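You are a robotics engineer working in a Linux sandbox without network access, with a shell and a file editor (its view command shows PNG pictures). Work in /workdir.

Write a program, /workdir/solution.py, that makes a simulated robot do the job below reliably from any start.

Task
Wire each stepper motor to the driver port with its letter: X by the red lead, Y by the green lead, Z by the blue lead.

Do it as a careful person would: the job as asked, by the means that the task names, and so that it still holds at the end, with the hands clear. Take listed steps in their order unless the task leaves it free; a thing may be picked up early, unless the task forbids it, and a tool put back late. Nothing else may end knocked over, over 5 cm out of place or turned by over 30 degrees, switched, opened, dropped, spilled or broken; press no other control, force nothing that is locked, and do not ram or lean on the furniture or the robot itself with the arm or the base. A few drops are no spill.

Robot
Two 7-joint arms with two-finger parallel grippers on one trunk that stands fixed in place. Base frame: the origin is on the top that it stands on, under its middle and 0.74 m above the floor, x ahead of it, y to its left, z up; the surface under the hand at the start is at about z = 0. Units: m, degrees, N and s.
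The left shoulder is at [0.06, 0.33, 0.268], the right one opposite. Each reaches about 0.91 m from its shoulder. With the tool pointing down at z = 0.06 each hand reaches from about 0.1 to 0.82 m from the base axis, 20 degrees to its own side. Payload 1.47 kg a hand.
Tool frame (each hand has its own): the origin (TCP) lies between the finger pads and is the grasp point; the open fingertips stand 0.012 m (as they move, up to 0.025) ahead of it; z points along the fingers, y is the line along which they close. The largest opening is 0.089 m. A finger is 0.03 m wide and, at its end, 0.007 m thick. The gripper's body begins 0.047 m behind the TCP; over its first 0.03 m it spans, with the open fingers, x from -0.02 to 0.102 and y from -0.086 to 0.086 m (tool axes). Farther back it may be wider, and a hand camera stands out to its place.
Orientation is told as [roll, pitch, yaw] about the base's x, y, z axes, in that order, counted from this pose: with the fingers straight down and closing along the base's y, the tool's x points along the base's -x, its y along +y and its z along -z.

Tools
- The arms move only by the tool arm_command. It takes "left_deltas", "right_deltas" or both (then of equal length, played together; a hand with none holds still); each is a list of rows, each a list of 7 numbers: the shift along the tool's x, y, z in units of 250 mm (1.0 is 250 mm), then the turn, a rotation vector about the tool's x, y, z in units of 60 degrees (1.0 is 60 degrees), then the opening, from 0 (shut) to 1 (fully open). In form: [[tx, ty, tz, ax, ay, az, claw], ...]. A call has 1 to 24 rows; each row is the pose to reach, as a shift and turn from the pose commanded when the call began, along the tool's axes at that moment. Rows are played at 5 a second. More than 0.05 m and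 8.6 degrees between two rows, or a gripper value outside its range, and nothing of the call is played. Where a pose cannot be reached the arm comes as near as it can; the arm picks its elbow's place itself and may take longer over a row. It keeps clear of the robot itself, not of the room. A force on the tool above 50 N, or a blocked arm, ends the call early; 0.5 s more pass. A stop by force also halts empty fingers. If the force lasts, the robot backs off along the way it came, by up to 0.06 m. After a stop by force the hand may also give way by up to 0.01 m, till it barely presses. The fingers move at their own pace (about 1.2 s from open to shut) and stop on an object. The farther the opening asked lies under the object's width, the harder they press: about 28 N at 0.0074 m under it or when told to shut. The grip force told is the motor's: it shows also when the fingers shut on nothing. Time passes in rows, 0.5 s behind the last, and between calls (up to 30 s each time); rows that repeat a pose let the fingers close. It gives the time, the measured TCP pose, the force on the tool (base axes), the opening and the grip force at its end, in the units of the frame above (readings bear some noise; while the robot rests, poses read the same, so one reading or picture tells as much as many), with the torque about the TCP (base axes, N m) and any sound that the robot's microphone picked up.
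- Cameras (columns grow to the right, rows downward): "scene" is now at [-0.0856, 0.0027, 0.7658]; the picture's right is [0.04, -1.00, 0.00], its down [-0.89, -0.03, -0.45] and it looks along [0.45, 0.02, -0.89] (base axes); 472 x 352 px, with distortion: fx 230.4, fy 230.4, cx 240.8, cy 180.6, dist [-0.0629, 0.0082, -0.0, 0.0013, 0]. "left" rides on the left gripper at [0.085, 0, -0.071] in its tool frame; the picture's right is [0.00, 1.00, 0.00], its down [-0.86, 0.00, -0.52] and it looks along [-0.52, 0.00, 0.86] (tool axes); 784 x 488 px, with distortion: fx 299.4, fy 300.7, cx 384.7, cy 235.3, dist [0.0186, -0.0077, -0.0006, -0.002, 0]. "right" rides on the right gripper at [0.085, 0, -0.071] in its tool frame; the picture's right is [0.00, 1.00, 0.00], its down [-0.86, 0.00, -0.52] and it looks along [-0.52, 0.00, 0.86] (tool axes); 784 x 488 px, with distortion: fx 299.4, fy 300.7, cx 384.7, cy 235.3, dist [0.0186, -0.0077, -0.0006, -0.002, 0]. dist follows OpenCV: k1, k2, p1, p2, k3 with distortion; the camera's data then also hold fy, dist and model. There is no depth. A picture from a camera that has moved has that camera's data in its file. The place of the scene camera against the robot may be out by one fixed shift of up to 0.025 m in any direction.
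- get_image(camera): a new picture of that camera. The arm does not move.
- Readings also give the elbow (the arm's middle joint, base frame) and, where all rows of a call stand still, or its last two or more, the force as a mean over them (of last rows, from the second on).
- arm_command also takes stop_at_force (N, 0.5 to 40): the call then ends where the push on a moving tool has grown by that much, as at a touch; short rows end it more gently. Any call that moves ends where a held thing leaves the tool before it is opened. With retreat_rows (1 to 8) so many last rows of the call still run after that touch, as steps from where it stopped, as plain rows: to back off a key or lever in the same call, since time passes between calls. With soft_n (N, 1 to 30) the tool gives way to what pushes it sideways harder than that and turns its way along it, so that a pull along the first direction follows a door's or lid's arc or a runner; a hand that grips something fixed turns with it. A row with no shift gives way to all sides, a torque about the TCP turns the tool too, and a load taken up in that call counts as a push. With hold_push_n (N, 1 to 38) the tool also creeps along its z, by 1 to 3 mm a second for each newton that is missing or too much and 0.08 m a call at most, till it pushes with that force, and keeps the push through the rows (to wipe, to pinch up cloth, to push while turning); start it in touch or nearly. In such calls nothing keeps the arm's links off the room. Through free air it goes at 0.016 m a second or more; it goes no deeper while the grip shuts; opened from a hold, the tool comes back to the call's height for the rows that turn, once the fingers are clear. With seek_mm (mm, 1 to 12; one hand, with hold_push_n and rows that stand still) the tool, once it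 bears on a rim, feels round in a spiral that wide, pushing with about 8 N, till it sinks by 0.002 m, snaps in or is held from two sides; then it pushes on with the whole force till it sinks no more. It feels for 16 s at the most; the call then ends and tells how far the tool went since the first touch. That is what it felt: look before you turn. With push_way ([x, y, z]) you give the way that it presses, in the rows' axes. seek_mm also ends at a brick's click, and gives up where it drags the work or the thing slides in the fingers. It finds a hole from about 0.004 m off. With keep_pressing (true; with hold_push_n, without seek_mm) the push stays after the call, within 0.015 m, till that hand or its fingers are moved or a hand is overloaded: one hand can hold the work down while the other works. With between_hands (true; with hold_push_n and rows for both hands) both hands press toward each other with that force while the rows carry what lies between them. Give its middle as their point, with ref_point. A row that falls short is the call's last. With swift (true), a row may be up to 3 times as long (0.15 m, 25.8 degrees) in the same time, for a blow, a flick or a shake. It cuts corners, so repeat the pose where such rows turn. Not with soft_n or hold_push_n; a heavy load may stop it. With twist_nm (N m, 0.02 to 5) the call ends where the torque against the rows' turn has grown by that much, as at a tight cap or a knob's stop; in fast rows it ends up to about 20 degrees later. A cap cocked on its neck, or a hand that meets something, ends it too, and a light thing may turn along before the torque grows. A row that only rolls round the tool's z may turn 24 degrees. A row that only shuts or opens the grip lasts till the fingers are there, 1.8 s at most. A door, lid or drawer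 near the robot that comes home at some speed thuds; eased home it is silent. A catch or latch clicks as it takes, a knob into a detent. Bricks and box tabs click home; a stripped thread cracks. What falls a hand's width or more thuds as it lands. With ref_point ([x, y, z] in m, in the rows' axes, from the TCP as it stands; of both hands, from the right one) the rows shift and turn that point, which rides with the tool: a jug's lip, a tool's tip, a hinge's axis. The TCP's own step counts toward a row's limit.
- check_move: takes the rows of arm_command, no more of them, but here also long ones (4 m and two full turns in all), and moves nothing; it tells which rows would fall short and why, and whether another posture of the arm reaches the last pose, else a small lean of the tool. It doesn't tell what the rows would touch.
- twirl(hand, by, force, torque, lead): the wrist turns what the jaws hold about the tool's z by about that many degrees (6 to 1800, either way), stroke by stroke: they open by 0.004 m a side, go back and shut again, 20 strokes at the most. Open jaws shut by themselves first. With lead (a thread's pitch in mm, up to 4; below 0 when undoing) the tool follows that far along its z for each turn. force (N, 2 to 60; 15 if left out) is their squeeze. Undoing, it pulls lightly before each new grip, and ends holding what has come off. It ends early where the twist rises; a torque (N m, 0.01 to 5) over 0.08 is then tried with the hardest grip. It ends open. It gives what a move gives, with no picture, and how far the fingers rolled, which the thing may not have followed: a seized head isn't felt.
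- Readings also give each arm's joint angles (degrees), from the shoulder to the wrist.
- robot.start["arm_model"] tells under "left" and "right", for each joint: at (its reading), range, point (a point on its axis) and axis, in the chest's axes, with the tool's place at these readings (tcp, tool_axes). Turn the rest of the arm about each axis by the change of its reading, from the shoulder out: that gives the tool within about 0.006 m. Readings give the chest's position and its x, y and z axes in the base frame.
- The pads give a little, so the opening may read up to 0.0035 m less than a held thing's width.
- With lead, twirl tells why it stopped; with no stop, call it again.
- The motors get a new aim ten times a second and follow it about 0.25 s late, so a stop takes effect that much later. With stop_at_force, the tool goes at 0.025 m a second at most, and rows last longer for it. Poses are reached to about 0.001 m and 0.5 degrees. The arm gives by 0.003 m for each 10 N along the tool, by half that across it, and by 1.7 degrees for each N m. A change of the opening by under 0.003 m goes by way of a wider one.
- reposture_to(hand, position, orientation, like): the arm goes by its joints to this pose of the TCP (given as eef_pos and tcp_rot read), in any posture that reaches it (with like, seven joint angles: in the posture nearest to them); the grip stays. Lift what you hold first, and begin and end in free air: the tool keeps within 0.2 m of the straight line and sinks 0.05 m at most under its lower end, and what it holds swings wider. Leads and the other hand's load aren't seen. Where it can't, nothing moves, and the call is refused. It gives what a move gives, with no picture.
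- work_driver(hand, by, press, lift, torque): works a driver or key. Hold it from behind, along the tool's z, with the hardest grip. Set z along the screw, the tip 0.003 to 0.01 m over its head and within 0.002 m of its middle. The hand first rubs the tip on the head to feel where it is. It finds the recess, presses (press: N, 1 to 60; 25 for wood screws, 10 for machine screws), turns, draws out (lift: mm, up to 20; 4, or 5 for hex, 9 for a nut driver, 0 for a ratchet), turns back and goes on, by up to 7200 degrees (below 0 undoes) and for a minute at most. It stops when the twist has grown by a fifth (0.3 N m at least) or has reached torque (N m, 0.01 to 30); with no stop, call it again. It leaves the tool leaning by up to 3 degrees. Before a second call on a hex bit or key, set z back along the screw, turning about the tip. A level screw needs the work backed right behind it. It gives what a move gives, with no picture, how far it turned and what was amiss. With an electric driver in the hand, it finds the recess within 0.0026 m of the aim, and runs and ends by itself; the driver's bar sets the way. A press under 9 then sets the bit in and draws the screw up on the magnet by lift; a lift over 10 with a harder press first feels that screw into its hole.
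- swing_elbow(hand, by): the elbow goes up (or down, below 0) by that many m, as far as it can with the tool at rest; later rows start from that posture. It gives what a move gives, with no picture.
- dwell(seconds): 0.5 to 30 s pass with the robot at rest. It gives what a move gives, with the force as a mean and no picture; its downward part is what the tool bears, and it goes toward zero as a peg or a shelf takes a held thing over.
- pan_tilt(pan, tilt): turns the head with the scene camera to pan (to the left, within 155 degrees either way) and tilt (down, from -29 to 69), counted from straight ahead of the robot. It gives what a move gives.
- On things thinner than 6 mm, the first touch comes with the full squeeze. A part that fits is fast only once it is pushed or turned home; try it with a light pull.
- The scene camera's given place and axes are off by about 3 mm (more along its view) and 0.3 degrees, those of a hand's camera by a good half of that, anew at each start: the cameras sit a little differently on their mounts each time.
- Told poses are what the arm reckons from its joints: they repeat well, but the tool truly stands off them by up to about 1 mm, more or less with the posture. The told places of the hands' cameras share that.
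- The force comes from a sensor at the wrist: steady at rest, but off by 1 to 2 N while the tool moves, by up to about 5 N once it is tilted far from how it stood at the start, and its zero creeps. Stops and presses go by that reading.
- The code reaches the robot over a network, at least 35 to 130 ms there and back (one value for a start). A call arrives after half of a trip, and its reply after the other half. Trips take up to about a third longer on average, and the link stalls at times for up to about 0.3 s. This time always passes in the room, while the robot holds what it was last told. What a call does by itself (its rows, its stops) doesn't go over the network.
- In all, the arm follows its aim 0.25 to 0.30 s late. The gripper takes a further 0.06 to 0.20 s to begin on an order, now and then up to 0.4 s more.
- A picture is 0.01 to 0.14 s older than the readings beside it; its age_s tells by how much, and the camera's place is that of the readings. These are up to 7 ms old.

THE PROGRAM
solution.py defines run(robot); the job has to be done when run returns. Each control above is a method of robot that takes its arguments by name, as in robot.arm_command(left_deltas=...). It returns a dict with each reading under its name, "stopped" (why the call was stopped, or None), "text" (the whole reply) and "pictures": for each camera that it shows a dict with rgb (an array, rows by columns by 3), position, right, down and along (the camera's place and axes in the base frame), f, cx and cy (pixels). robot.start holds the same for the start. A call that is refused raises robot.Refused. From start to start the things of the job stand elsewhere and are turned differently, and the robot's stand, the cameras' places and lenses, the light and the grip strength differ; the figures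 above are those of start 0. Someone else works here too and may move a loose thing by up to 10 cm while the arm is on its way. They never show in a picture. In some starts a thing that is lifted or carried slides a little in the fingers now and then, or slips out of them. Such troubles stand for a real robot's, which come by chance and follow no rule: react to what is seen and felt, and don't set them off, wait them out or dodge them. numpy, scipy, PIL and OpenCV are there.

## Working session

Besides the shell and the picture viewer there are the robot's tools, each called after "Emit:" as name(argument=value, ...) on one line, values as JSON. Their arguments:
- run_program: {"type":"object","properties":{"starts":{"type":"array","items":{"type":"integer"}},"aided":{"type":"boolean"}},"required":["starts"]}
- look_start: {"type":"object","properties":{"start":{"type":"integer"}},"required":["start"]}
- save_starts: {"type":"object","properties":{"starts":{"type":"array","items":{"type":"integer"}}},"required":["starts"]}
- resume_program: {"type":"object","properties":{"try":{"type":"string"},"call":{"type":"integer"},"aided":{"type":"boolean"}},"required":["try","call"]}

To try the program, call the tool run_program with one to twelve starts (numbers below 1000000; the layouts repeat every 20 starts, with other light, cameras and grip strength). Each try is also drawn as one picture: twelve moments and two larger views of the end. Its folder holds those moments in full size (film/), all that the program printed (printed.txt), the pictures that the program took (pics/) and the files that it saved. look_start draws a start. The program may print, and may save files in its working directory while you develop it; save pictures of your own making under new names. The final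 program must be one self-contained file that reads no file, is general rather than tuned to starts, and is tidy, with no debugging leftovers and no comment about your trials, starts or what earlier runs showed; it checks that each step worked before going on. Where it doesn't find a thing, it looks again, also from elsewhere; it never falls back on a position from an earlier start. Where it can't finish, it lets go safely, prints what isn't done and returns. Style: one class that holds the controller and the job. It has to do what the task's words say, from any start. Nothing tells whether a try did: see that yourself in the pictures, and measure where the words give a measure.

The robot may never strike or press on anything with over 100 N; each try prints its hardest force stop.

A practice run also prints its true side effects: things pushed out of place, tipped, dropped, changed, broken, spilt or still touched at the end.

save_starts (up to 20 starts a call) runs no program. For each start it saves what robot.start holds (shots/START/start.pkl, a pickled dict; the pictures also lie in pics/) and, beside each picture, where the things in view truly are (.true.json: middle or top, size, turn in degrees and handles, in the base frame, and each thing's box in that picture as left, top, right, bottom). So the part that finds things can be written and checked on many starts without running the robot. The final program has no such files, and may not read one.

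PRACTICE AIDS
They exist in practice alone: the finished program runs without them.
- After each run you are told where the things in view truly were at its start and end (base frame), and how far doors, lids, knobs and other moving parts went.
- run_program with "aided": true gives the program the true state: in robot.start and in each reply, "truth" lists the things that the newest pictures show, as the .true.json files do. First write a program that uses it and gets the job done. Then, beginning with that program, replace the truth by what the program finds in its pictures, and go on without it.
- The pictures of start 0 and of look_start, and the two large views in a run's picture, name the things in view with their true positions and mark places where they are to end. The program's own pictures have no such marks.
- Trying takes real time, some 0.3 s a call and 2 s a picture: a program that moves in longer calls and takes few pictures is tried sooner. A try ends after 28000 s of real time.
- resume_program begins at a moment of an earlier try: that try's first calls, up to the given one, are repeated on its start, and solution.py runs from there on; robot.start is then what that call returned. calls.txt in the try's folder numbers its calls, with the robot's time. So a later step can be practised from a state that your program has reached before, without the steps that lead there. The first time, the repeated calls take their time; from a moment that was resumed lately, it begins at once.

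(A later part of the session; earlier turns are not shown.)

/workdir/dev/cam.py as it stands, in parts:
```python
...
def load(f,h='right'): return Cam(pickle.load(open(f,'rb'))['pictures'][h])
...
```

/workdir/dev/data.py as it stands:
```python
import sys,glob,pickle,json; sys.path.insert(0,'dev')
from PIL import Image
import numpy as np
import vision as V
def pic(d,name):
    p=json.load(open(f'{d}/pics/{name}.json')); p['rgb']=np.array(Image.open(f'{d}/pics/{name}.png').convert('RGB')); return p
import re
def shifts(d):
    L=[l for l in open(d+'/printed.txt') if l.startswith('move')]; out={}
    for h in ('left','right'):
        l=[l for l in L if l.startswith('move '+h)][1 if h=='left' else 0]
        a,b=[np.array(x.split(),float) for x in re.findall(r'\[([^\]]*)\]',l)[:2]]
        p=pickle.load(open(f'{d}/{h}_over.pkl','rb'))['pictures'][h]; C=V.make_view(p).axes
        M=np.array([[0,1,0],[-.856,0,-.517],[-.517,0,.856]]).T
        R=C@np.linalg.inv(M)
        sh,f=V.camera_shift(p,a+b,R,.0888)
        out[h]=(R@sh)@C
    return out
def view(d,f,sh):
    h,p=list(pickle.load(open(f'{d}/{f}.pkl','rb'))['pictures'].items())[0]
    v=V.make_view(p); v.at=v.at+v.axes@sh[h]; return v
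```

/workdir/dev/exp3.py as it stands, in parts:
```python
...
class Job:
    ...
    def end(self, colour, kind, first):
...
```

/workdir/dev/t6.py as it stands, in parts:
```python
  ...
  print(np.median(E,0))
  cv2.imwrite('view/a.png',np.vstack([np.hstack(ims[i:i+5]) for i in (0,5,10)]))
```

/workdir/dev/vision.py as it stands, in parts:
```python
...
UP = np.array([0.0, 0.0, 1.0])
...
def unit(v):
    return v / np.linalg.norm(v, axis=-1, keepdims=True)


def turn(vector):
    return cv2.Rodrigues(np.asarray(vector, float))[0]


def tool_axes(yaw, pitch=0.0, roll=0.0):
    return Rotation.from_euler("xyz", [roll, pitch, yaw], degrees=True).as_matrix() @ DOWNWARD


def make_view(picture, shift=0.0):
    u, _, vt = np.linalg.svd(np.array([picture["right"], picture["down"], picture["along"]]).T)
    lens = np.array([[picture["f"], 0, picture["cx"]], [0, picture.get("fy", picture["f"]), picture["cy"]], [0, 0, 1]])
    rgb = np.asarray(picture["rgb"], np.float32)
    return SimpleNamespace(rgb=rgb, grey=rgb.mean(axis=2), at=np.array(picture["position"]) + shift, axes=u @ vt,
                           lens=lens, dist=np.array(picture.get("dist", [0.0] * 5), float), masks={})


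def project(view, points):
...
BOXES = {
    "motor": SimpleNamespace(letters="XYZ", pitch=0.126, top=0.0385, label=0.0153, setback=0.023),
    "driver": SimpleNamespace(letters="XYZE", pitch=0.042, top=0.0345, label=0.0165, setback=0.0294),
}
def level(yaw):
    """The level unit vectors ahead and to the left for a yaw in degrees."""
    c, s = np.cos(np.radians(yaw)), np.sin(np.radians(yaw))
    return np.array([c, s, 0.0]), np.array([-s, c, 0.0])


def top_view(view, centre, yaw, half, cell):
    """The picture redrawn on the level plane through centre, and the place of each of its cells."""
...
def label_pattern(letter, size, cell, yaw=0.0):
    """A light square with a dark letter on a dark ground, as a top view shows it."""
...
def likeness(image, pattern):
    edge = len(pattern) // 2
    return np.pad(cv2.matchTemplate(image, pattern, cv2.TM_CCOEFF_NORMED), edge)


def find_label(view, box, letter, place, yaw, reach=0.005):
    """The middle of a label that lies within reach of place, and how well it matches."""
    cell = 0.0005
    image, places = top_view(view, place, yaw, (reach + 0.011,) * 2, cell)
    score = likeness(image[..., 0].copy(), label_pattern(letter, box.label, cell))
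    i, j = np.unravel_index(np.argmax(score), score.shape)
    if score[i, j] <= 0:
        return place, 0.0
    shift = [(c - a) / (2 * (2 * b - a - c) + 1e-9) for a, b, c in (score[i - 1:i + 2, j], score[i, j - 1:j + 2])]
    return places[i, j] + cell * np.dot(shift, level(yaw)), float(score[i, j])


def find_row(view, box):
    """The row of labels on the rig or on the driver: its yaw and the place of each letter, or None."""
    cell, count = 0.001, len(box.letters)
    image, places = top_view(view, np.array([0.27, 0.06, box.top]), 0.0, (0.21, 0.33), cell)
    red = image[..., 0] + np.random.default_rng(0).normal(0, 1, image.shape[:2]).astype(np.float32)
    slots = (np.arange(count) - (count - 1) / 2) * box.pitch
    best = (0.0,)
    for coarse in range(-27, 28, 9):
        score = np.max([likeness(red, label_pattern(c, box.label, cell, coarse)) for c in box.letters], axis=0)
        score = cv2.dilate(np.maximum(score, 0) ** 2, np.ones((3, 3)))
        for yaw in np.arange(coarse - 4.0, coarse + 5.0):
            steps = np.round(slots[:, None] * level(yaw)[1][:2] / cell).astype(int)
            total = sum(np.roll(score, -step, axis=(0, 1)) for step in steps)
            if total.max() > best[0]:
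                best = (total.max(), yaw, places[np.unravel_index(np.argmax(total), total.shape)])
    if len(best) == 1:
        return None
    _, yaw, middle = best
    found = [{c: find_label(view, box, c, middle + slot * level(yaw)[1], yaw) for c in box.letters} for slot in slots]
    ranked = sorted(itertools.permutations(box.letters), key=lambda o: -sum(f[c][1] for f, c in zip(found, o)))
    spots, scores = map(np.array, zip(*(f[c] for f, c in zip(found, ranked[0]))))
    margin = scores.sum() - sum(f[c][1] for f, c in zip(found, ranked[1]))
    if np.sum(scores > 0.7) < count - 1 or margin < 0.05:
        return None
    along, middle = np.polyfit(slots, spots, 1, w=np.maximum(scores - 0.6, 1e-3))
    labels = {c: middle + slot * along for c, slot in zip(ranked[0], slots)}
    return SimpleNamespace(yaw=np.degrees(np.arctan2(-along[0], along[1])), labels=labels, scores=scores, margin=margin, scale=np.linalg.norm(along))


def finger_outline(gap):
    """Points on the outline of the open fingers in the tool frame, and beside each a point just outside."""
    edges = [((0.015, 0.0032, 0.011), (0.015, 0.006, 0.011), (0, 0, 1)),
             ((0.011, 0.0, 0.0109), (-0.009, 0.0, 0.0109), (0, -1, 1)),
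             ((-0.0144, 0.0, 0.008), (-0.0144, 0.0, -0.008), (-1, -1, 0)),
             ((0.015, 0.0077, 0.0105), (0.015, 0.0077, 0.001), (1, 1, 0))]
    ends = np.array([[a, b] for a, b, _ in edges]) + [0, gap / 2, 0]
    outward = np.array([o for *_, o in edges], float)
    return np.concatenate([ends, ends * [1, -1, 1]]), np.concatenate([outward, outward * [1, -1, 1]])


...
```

Emit:
run_program(starts=[3], aided=true)

```text
start 3: the program ran to its end; ended at 11 s after 8 calls; force stops 0; side effects: none; picture: runs/011_start3/film.png
truly, at the start (base frame, m): red motor lead middle [0.256, -0.129, 0.003]; red plug middle [0.383, -0.1, 0.007], turned -108.0 degrees; red plug middle [0.367, -0.149, 0.007], turned -108.0 degrees; green motor lead middle [0.396, 0.091, 0.003]; green plug middle [0.456, -0.021, 0.007], turned -164.0 degrees; green plug middle [0.406, -0.036, 0.007], turned -164.0 degrees; blue motor lead middle [0.333, 0.349, 0.003]; blue plug middle [0.455, 0.313, 0.007], turned -118.0 degrees; blue plug middle [0.43, 0.267, 0.007], turned -118.0 degrees; stepper driver unit middle [0.297, 0.081, 0.017], turned 93.0 degrees; motor test rig middle [0.194, 0.076, 0.036], turned 87.0 degrees; dry box hood middle [0.235, -0.41, 0.1], turned 165.0 degrees
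truly, at the end (base frame, m): red motor lead middle [0.256, -0.129, 0.003]; red plug middle [0.383, -0.1, 0.007], turned -108.0 degrees; red plug middle [0.367, -0.149, 0.007], turned -108.0 degrees; green motor lead middle [0.396, 0.091, 0.003]; green plug middle [0.456, -0.021, 0.007], turned -164.0 degrees; green plug middle [0.406, -0.036, 0.007], turned -164.0 degrees; blue motor lead middle [0.333, 0.349, 0.003]; blue plug middle [0.455, 0.313, 0.007], turned -118.0 degrees; blue plug middle [0.43, 0.267, 0.007], turned -118.0 degrees; stepper driver unit middle [0.297, 0.081, 0.017], turned 93.0 degrees; motor test rig middle [0.194, 0.076, 0.036], turned 87.0 degrees; humidity gauge middle [0.42, -0.415, 0.01], turned 90.0 degrees; dry box hood middle [0.235, -0.41, 0.1], turned 165.0 degrees; desiccant pod middle [0.415, -0.505, 0.009], turned 90.0 degrees
```

```bash
cd /workdir && cut -c1-1300 runs/011_start3/log.txt && cat > dev/t8.py <<'EOF'
from data import *
ims=[]
for f,ax in (('01_side',0),('02_back',1),('03_back',1)):
    r=pickle.load(open(f'runs/011_start3/{f}.pkl','rb')); s=r['state']
    ro,pi,ya=s['left_tcp_rot']; v=V.make_view(r['pictures']['left'],V.tool_axes(ya,pi,ro)@r['shift']['left'])
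    ro,pi,ya=s['right_tcp_rot']; R=V.tool_axes(ya,pi,ro); p=np.array(s['right_eef_pos'])
    c=.0004; u=np.arange(-.12,.13,c); z=np.arange(-.33,.04,c)
    P=p+z[:,None,None]*R[:,2]+u[None,:,None]*R[:,ax]; px=V.project(v,P).astype(np.float32)
    im=cv2=None
    import cv2
    im=cv2.remap(v.rgb,px[...,0],px[...,1],cv2.INTER_CUBIC).clip(0,255); im=np.ascontiguousarray((255*(im/255)**.7)[:,:,::-1].astype(np.uint8))
    for k in range(-120,130,20):
        x=int((k/1000+.12)/c); cv2.line(im,(x,0),(x,len(z)),(0,255,255) if k==0 else (200,120,0),1); cv2.putText(im,str(k),(x-12,12),0,.4,(0,0,255))
    for k in range(-320,40,20):
        y=int((k/1000+.33)/c); cv2.line(im,(0,y),(len(u),y),(0,255,255) if k==0 else (200,120,0),1); cv2.putText(im,str(k),(0,y-2),0,.4,(0,0,255))
    ims.append(im)
cv2.imwrite('view/a.png',np.hstack(ims))
EOF
python3 dev/t8.py
```

```text
  move l [0.42 0.3  0.33] err [ 0.  -0.2 -0.2] 0.3  F [0.7, 0.4, -0.1] gap 0.0888 [  41   -4  -46  104   14  103 -143]  t 2.0
  move r [ 0.4  -0.1   0.12] err [-0.3 -0.6 -0.5] 0.2  F [0.2, 0.2, 0.3] gap 0.0318 [  36   -1   -2  138    0   43 -145]  t 3.8
  move l [0.4    0.2167 0.24  ] err [-0.5  0.5 -0.6] 0.5  F [0.4, -0.3, 0.5] gap 0.0888 [  17   30  -42  137   80  135 -164]  t 6.8
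  move r [ 0.4  -0.1   0.12] err [0.3 0.6 0.1] 0.2  F [0.1, -0.1, -0.2] gap 0.0318 [ 34  -1   0 138   0  43 -56]  t 9.9
  move r [ 0.4  -0.1   0.12] err [ 0.4 -0.4 -0.1] 0.1  F [-0.2, 0.0, 0.0] gap 0.0152 [ 33  -1   0 138   0  43 -56]  t 11.1
{'left': {'at': [48.19, -30.44, -27.47, 132.4, -13.94, 75.58, -152.4], 'range': [[-175.0, 175.0], [-116.0, 118.0], [-175.0, 175.0], [-3.0, 181.0], [-175.0, 175.0], [-95.0, 178.0], [-175.0, 175.0]], 'point': [[0.06, 0.33, 0.0], [0.06, 0.33, 0.0], [-0.0389, 0.4406, 0.2527], [0.0059, 0.4268, 0.2763], [0.3251, 0.2811, 0.2636], [0.3251, 0.2811, 0.2636], [0.3924, 0.2459, 0.1666]], 'axis': [[0.0, 0.0, -1.0], [0.7454, 0.6667, 0.0], [0.3377, -0.3776, -0.8622], [0.3962, 0.8879, -0.2337], [-0.8582, 0.4486, 0.2495], [0.4632, 0.8862, -0.0003], [0.0005, 0.0001, 1.0]], 'slides': [False, False, False, False, False, False, False], 'tcp': [0.3923, 0.2458, 0.0168], 'tool_axes': [[-1.0, -0.0001, 0.0005], [-0.0001, 1.0, -0.0001], [-0.0005, -0.0001, -1.0]]}, 'right': {'at': [39.45, -11.47, -0.34, 110.98, -0.07, 80.49, -140.89], 'range': [[-175.0, 175.0], [-116.0, 118.0], [-175.0, 175.0], [-3.0, 181.0], [-175.0, 175.0], [-95.0, 178.0], [-175.0, 175.0]], 'point': [[0.06, -0.33, 0.0], [0.06, -0.33, 0.0], [0.015, -0.367, 0.2872], [0.0549, -0.3346, 0.2976], [0.327, -0.1134, 0.3174], [0.327, -0.1134, 0.3174], [0.3859, -0.0654, 0.2204]], 'axis': [[0.0, 0.0, 1.0], [-0.6353, 0.7722, 0.0], [-0.1535, -0.1263, 0.98], [-0.6309, 0.7759, 0.0012], [0.7651, 0.6224, -0.1653], [-0.6311, 0.7757, 0.0], [0.0, 0.0, -1.0]], 
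```

View /workdir/view/a.png

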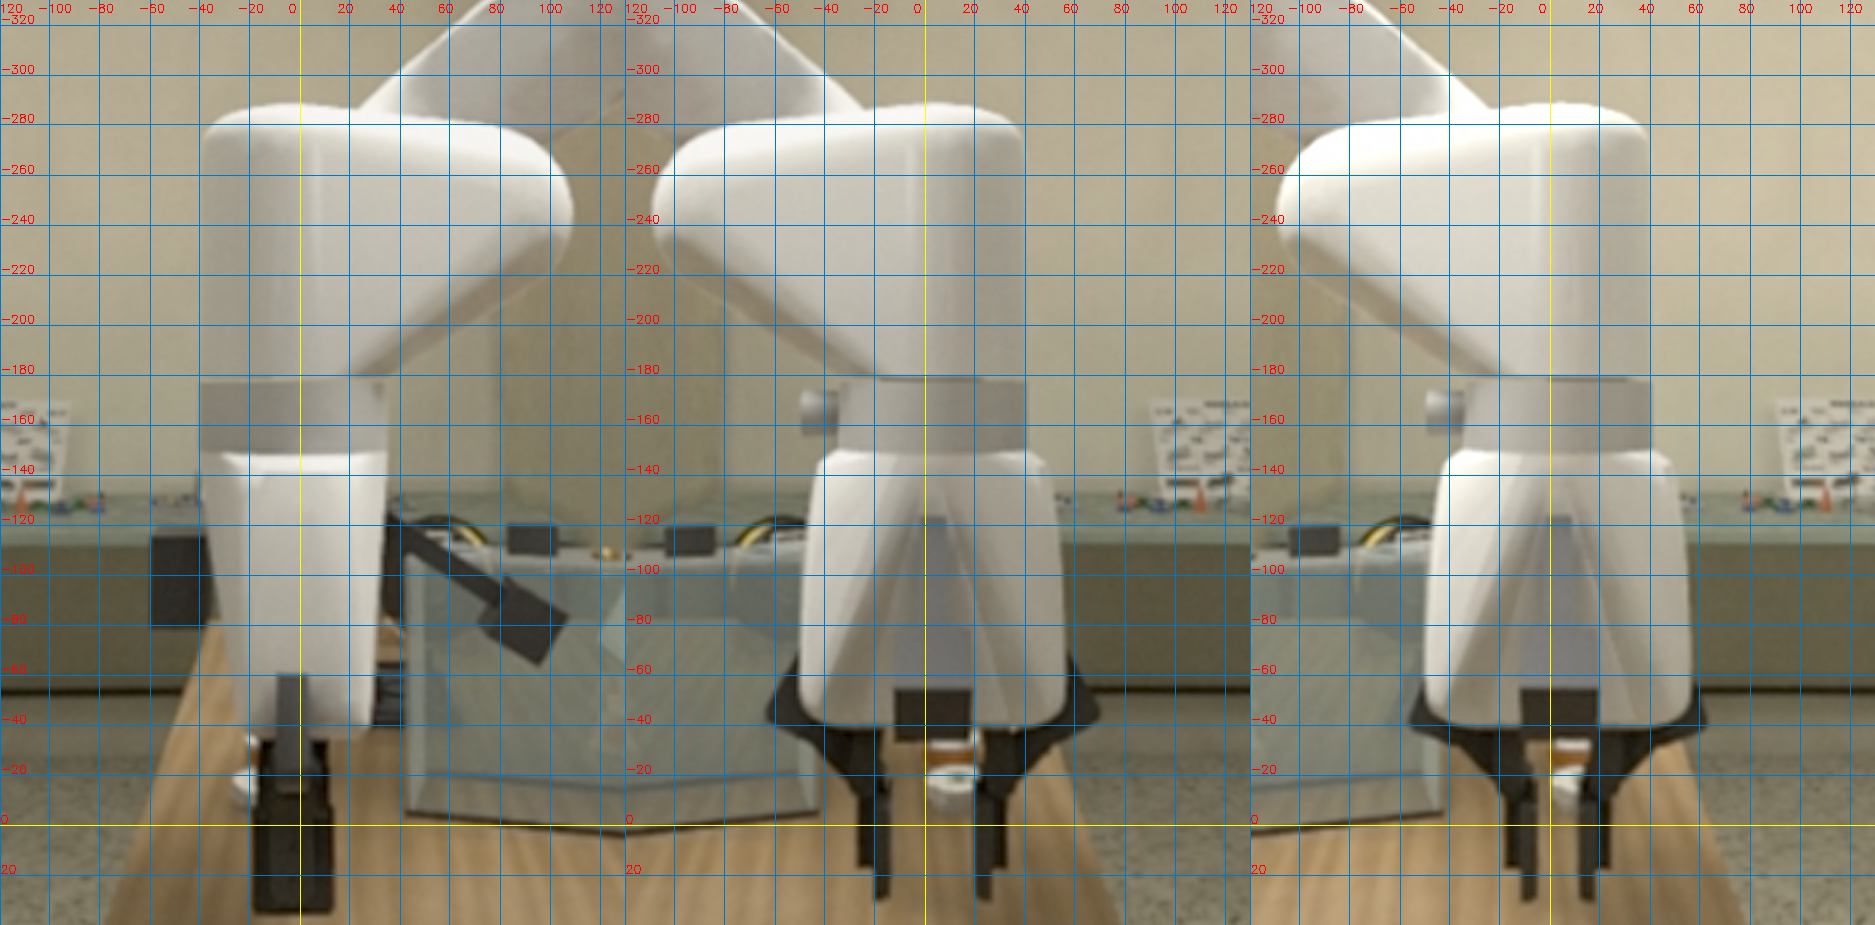

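```bash
cd /workdir && python3 - <<'EOF'
s=open('dev/vision.py').read()
# letters are told apart by the inside of the label alone
old=s[s.index("def find_label("):s.index("def find_row(")]
new='''def find_label(view, box, place, yaw, reach=0.005):
    """The label within reach of place: its middle, how well it matches, and how like each letter it is."""
    cell = 0.0005
    image, places = top_view(view, place, yaw, (reach + 0.011,) * 2, cell)
    red = np.ascontiguousarray(image[..., 0])
    patterns = {letter: label_pattern(letter, box.label, cell) for letter in box.letters}
    score = np.max([likeness(red, pattern) for pattern in patterns.values()], axis=0)
    i, j = np.unravel_index(np.argmax(score), score.shape)
    if score[i, j] <= 0:
        return SimpleNamespace(place=place, score=0.0, letters=dict.fromkeys(box.letters, 0.0))
    shift = [(c - a) / (2 * (2 * b - a - c) + 1e-9) for a, b, c in (score[i - 1:i + 2, j], score[i, j - 1:j + 2])]
    letters = {letter: float(likeness(red, pattern[8:-8, 11:-11])[i - 1:i + 2, j - 1:j + 2].max())
               for letter, pattern in patterns.items()}
    return SimpleNamespace(place=places[i, j] + cell * np.dot(shift, level(yaw)), score=float(score[i, j]), letters=letters)


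'''
s=s.replace(old,new)
old=s[s.index("    found = [{c: find_label"):s.index("def finger_outline")]
new='''    labels = [find_label(view, box, middle + slot * level(yaw)[1], yaw) for slot in slots]
    scores = np.array([label.score for label in labels])
    readings = sorted((sum(label.letters[c] for label, c in zip(labels, order)), order)
                      for order in itertools.permutations(box.letters))
    if np.sum(scores > 0.72) < count - 1 or readings[-1][0] - readings[-2][0] < 0.12:
        return None
    along, middle = np.polyfit(slots, [label.place for label in labels], 1, w=np.maximum(scores - 0.65, 1e-3))
    if abs(np.linalg.norm(along) - 1) > 0.03:
        return None
    return SimpleNamespace(yaw=np.degrees(np.arctan2(-along[0], along[1])), middle=middle, score=scores.mean(), margin=readings[-1][0] - readings[-2][0],
                           labels={c: middle + slot * along for c, slot in zip(readings[-1][1], slots)})


'''
s=s.replace(old,new)
open('dev/vision.py','w').write(s)
EOF
cat > dev/t3.py <<'EOF'
from data import *
from vision import *
for d in sorted(glob.glob('runs/007_start*')):
    sh=shifts(d); out=[]
    for name in BOXES:
        for f in ('right_ports','left_ports','right_over','left_over'):
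            r=find_row(view(d,f,sh),BOXES[name])
            out.append('none' if r is None else f"{''.join(r.labels)} {r.score:.2f} {r.margin:.2f}")
    print(d[-2:],' | '.join(out))
EOF
python3 dev/t3.py
cat > dev/arm.py <<'EOF'


def between(start, end, step=0.04, angle=8.0):
    """Evenly spaced poses on the straight way from one pose to another, without the first."""
    spin = cv2.Rodrigues(start[1].T @ end[1])[0][:, 0]
    count = max(1, math.ceil(np.linalg.norm(end[0] - start[0]) / step), math.ceil(np.degrees(np.linalg.norm(spin)) / angle))
    return [(start[0] + (end[0] - start[0]) * k / count, start[1] @ turn(spin * k / count)) for k in range(1, count + 1)]


def make_arm(model, chest, chest_axes):
    return SimpleNamespace(at=np.array(model["at"]), limits=np.array(model["range"]).T,
                           points=chest + np.array(model["point"]) @ chest_axes, axes=unit(np.array(model["axis"]) @ chest_axes),
                           tcp=chest + np.array(model["tcp"]) @ chest_axes, tool=(np.array(model["tool_axes"]) @ chest_axes).T)


def arm_frames(arm, joints):
    """The tool's place and axes, and a point and the direction of each joint's axis."""
    spin, shift, points, axes = np.eye(3), np.zeros(3), [], []
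    for point, axis, change in zip(arm.points, arm.axes, np.radians(joints - arm.at)):
        points.append(spin @ point + shift)
        axes.append(spin @ axis)
        spin = spin @ turn(axis * change)
        shift = points[-1] - spin @ point
    return spin @ arm.tcp + shift, spin @ arm.tool, np.array(points), np.array(axes)


def solve_arm(arm, pose, joints, rounds=8):
    """Joint angles near the given ones that bring the tool to the pose, or None."""
    for _ in range(rounds):
        place, tool, points, axes = arm_frames(arm, joints)
        error = np.concatenate([pose[0] - place, 0.3 * cv2.Rodrigues(pose[1] @ tool.T)[0][:, 0]])
        if np.linalg.norm(error) < 0.002:
            return joints
        jacobian = np.vstack([np.cross(axes, place - points).T, 0.3 * axes.T])
        change = jacobian.T @ np.linalg.solve(jacobian @ jacobian.T + 1e-4 * np.eye(6), error)
        joints = np.clip(joints + np.degrees(change) * min(1.0, 0.4 / np.abs(change).max()), *arm.limits)
    return None


def comfort(arm, joints):
    """Degrees to spare before a joint's end, a stretched arm, a straight wrist or a low elbow."""
    ends = min(np.min(joints - arm.limits[0]), np.min(arm.limits[1] - joints))
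    return min(ends, joints[3] - 25, joints[5] - 12, 78 - abs(joints[1]))


def best_posture(arm, way):
    """The posture at the first pose from which the arm follows the whole way with the most to spare."""
    poses = [pose for leg in itertools.pairwise(way) for pose in between(*leg, 0.07, 20.0)]
    offset = way[0][0] - arm.points[0]
    bearing = np.degrees(np.arctan2(offset[1], offset[0])) * arm.axes[0, 2]
    best = (0.0, None)
    for swivel, wrist in itertools.product((0, 25, 50, 75, 100, -30), (-120, 0, 120)):
        start = joints = solve_arm(arm, way[0], np.array([bearing - swivel, 35, swivel, 110, 0, 80, wrist], float), 40)
        spare = 0.0 if start is None else comfort(arm, start)
        for pose in poses:
            if spare <= best[0]:
                break
            joints = solve_arm(arm, pose, joints)
            spare = 0.0 if joints is None else min(spare, comfort(arm, joints))
        if spare > best[0]:
            best = (spare, start)
    return best
EOF
cat > dev/t9.py <<'EOF'
import math,time,pickle,json,glob,sys
exec(open('dev/vision.py').read()); exec(open('dev/arm.py').read())
np.set_printoptions(precision=0,suppress=True,linewidth=170)
r=pickle.load(open('shots/0/start.pkl','rb')); print([k for k in r])
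arms={h:make_arm(r['arm_model'][h],np.array(r['chest position']),np.array(r['chest axes'])) for h in ('left','right')}
S={'left':1,'right':-1}
P=lambda x,y,z,yaw,pitch:(np.array([x,y,z]),tool_axes(yaw,pitch))
def show(n,h,way):
    t=time.time(); s,q=best_posture(arms[h],way); print(n,h,round(s),q,None if q is None else arm_frames(arms[h],q)[2][3]*100,round(time.time()-t,2))
for h,s in S.items():
    show('park',h,[P(.36,.52*s,.38,50*s,0)])
    show('hang',h,[P(.41,.08+.07*s,.48,80*s,80)])
    for yaw in (50,75,100,125): show(f'take{yaw}',h,[P(.41,.08+.13*s,.28,yaw*s,60),P(.41,.08,.16,yaw*s,72),P(.38,.08+.1*s,.18,40*s,75)])
    for y in (-.04,.09,.22): show(f'motor{y}',h,[P(.38,.08+.1*s,.18,40*s,75),P(.24,y,.15,0,80),P(.21,y,.062,0,80),P(.26,y,.07,0,80),P(.34,y+.02*s,.14,25*s,55)])
    for y in (0,.09): show(f'driver{y}',h,[P(.38,.08+.1*s,.18,40*s,75),P(.34,y,.15,0,80),P(.31,y,.058,0,80),P(.36,y,.07,0,80),P(.42,y+.02*s,.14,25*s,55)])
for s in range(20):
    T=json.load(open(f'shots/{s}/pics/000_scene.true.json')); T=T if isinstance(T,list) else list(T.values())[0]; out=[]
    for col in ('red','green','blue'):
        for t in [t for t in T if t['name']==col+' plug']:
            hd=(t['yaw']+270)%360-180; g=np.array(t['centre'])-.017*level(hd)[0]+UP*.021; R=tool_axes(hd,-10); o=''
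            for h,sd in S.items():
                way=[(g+UP*.25,R),(g,R),(g+UP*.2,R),P(.41,.08+.07*sd,.48,80*sd,80),P(.38,.08+.1*sd,.18,40*sd,75)]
                o+=f' {h[0]}{best_posture(arms[h],way)[0]:2.0f}'
            out.append(f"{col[0]}{hd:4.0f}{o}")
    print(s,' | '.join(out))
EOF
python3 dev/t9.py
```

```text
20 none | YZX 0.88 0.12 | YZX 0.89 0.17 | none | none | none | none | XYZE 0.90 0.16
21 YZX 0.97 0.18 | YZX 0.97 0.13 | YZX 0.97 0.18 | none | XYZE 0.96 0.19 | none | XYZE 0.95 0.15 | none
22 YZX 0.96 0.20 | YZX 0.97 0.20 | YZX 0.97 0.22 | YZX 0.96 0.20 | none | XYZE 0.97 0.23 | XYZE 0.94 0.18 | XYZE 0.96 0.22
24 YZX 0.97 0.18 | none | none | none | XYZE 0.97 0.13 | XYZE 0.97 0.20 | XYZE 0.96 0.13 | XYZE 0.96 0.20
25 none | YZX 0.97 0.15 | YZX 0.96 0.16 | YZX 0.94 0.17 | XYZE 0.97 0.22 | XYZE 0.97 0.19 | XYZE 0.96 0.17 | XYZE 0.95 0.15
26 YZX 0.97 0.13 | YZX 0.98 0.12 | YZX 0.97 0.17 | none | none | XYZE 0.97 0.16 | XYZE 0.95 0.12 | XYZE 0.97 0.17
28 YZX 0.97 0.15 | YZX 0.97 0.15 | YZX 0.96 0.21 | YZX 0.96 0.13 | none | none | XYZE 0.96 0.15 | none
29 none | YZX 0.97 0.19 | YZX 0.96 0.19 | YZX 0.97 0.13 | XYZE 0.97 0.12 | none | none | XYZE 0.96 0.17
32 none | none | YZX 0.97 0.13 | YZX 0.97 0.13 | XYZE 0.96 0.23 | none | XYZE 0.95 0.22 | XYZE 0.96 0.14
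34 YZX 0.96 0.21 | YZX 0.98 0.17 | YZX 0.97 0.19 | YZX 0.96 0.19 | XYZE 0.96 0.23 | none | XYZE 0.95 0.21 | XYZE 0.96 0.14
35 YZX 0.97 0.14 | YZX 0.97 0.24 | YZX 0.95 0.14 | none | XYZE 0.97 0.18 | XYZE 0.97 0.19 | XYZE 0.94 0.12 | none
39 YZX 0.97 0.16 | YZX 0.98 0.20 | YZX 0.96 0.15 | YZX 0.97 0.16 | none | XYZE 0.97 0.21 | XYZE 0.95 0.20 | XYZE 0.96 0.20
['stopped', 'text', 't', 'left_eef_pos', 'left_tcp_rot', 'left_ft_force', 'left_moment', 'left_finger_gap', 'left_grip_force', 'left_joint angles', 'left_elbow', 'right_eef_pos', 'right_tcp_rot', 'right_ft_force', 'right_moment', 'right_finger_gap', 'right_grip_force', 'right_joint angles', 'right_elbow', 'chest position', 'chest axes', 'head pan, tilt', 'pictures', 'arm_model']
park left 32 [  21.  -32.  -38.  114.  -19.   92. -143.] [-4. 40. 54.] 0.04
hang left 61 [ -40.  -16.   24.  120.   78.  115. -111.] [ 5. 29. 56.] 0.04
take50 left 36 [ -63.   16.   62.  111.   31.  101. -132.] [15. 40. 54.] 0.05
take75 left 35 [ -79.  -13.   62.  127.   57.  103. -137.] [10. 28. 56.] 0.05
take100 left 25 [ -43.  -27.   25.  146.   69.   88. -125.] [ 1. 25. 55.] 0.05
take125 left 15 [   2.  -44.   -3.  163.   72.   47. -103.] [-11.  34.  52.] 0.02
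motor-0.04 left 22 [  -4.   26.    2.  111.   38.  109. -153.] [24. 34. 51.] 0.05
motor0.09 left 26 [ -28.   29.   29.  112.   32.  103. -146.] [23. 39. 50.] 0.05
motor0.22 left 24 [ -41.   34.   44.  113.   27.   99. -140.] [23. 43. 49.] 0.05
driver0 left 10 [  21.   29.  -26.  109.   45.  116. -161.] [24. 29. 50.] 0.06
driver0.09 left 18 [  -8.   26.    7.  111.   37.  108. -152.] [24. 35. 51.] 0.05
park right 32 [  21.  -32.  -38.  114.  -19.   92. -143.] [ -4. -40.  54.] 0.04
hang right 61 [ -14.  -15.   25.  120.   87.   88. -106.] [  3. -30.  56.] 0.04
take50 right 39 [ -17.   11.   32.  110.   47.   92. -126.] [ 16. -33.  55.] 0.05
take75 right 35 [ -37.  -10.   47.  130.   68.   82. -124.] [  7. -29.  56.] 0.05
take100 right 23 [  22.  -22.   -0.  147.   78.   49. -112.] [  0. -35.  56.] 0.03
take125 right 11 [-27. -56.  53. 156. 109.  57. -93.] [-12. -19.  46.] 0.02
motor-0.04 right 25 [ -10.   32.   30.  109.   45.   91. -138.] [ 26. -34.  49.] 0.05
motor0.09 right 17 [  36.   31.  -24.  106.   62.  109. -149.] [ 23. -23.  49.] 0.05
motor0.22 right 0 None None 0.06
driver0 right 10 [  13.   29.    4.  107.   54.   99. -144.] [ 24. -28.  50.] 0.05
driver0.09 right 0 None None 0.06Traceback (most recent call last):
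  File "/workdir/dev/t9.py", line 19, in <module>
    for t in [t for t in T if t['name']==col+' plug']:
                         ^
TypeError: 'float' object is not iterable
```

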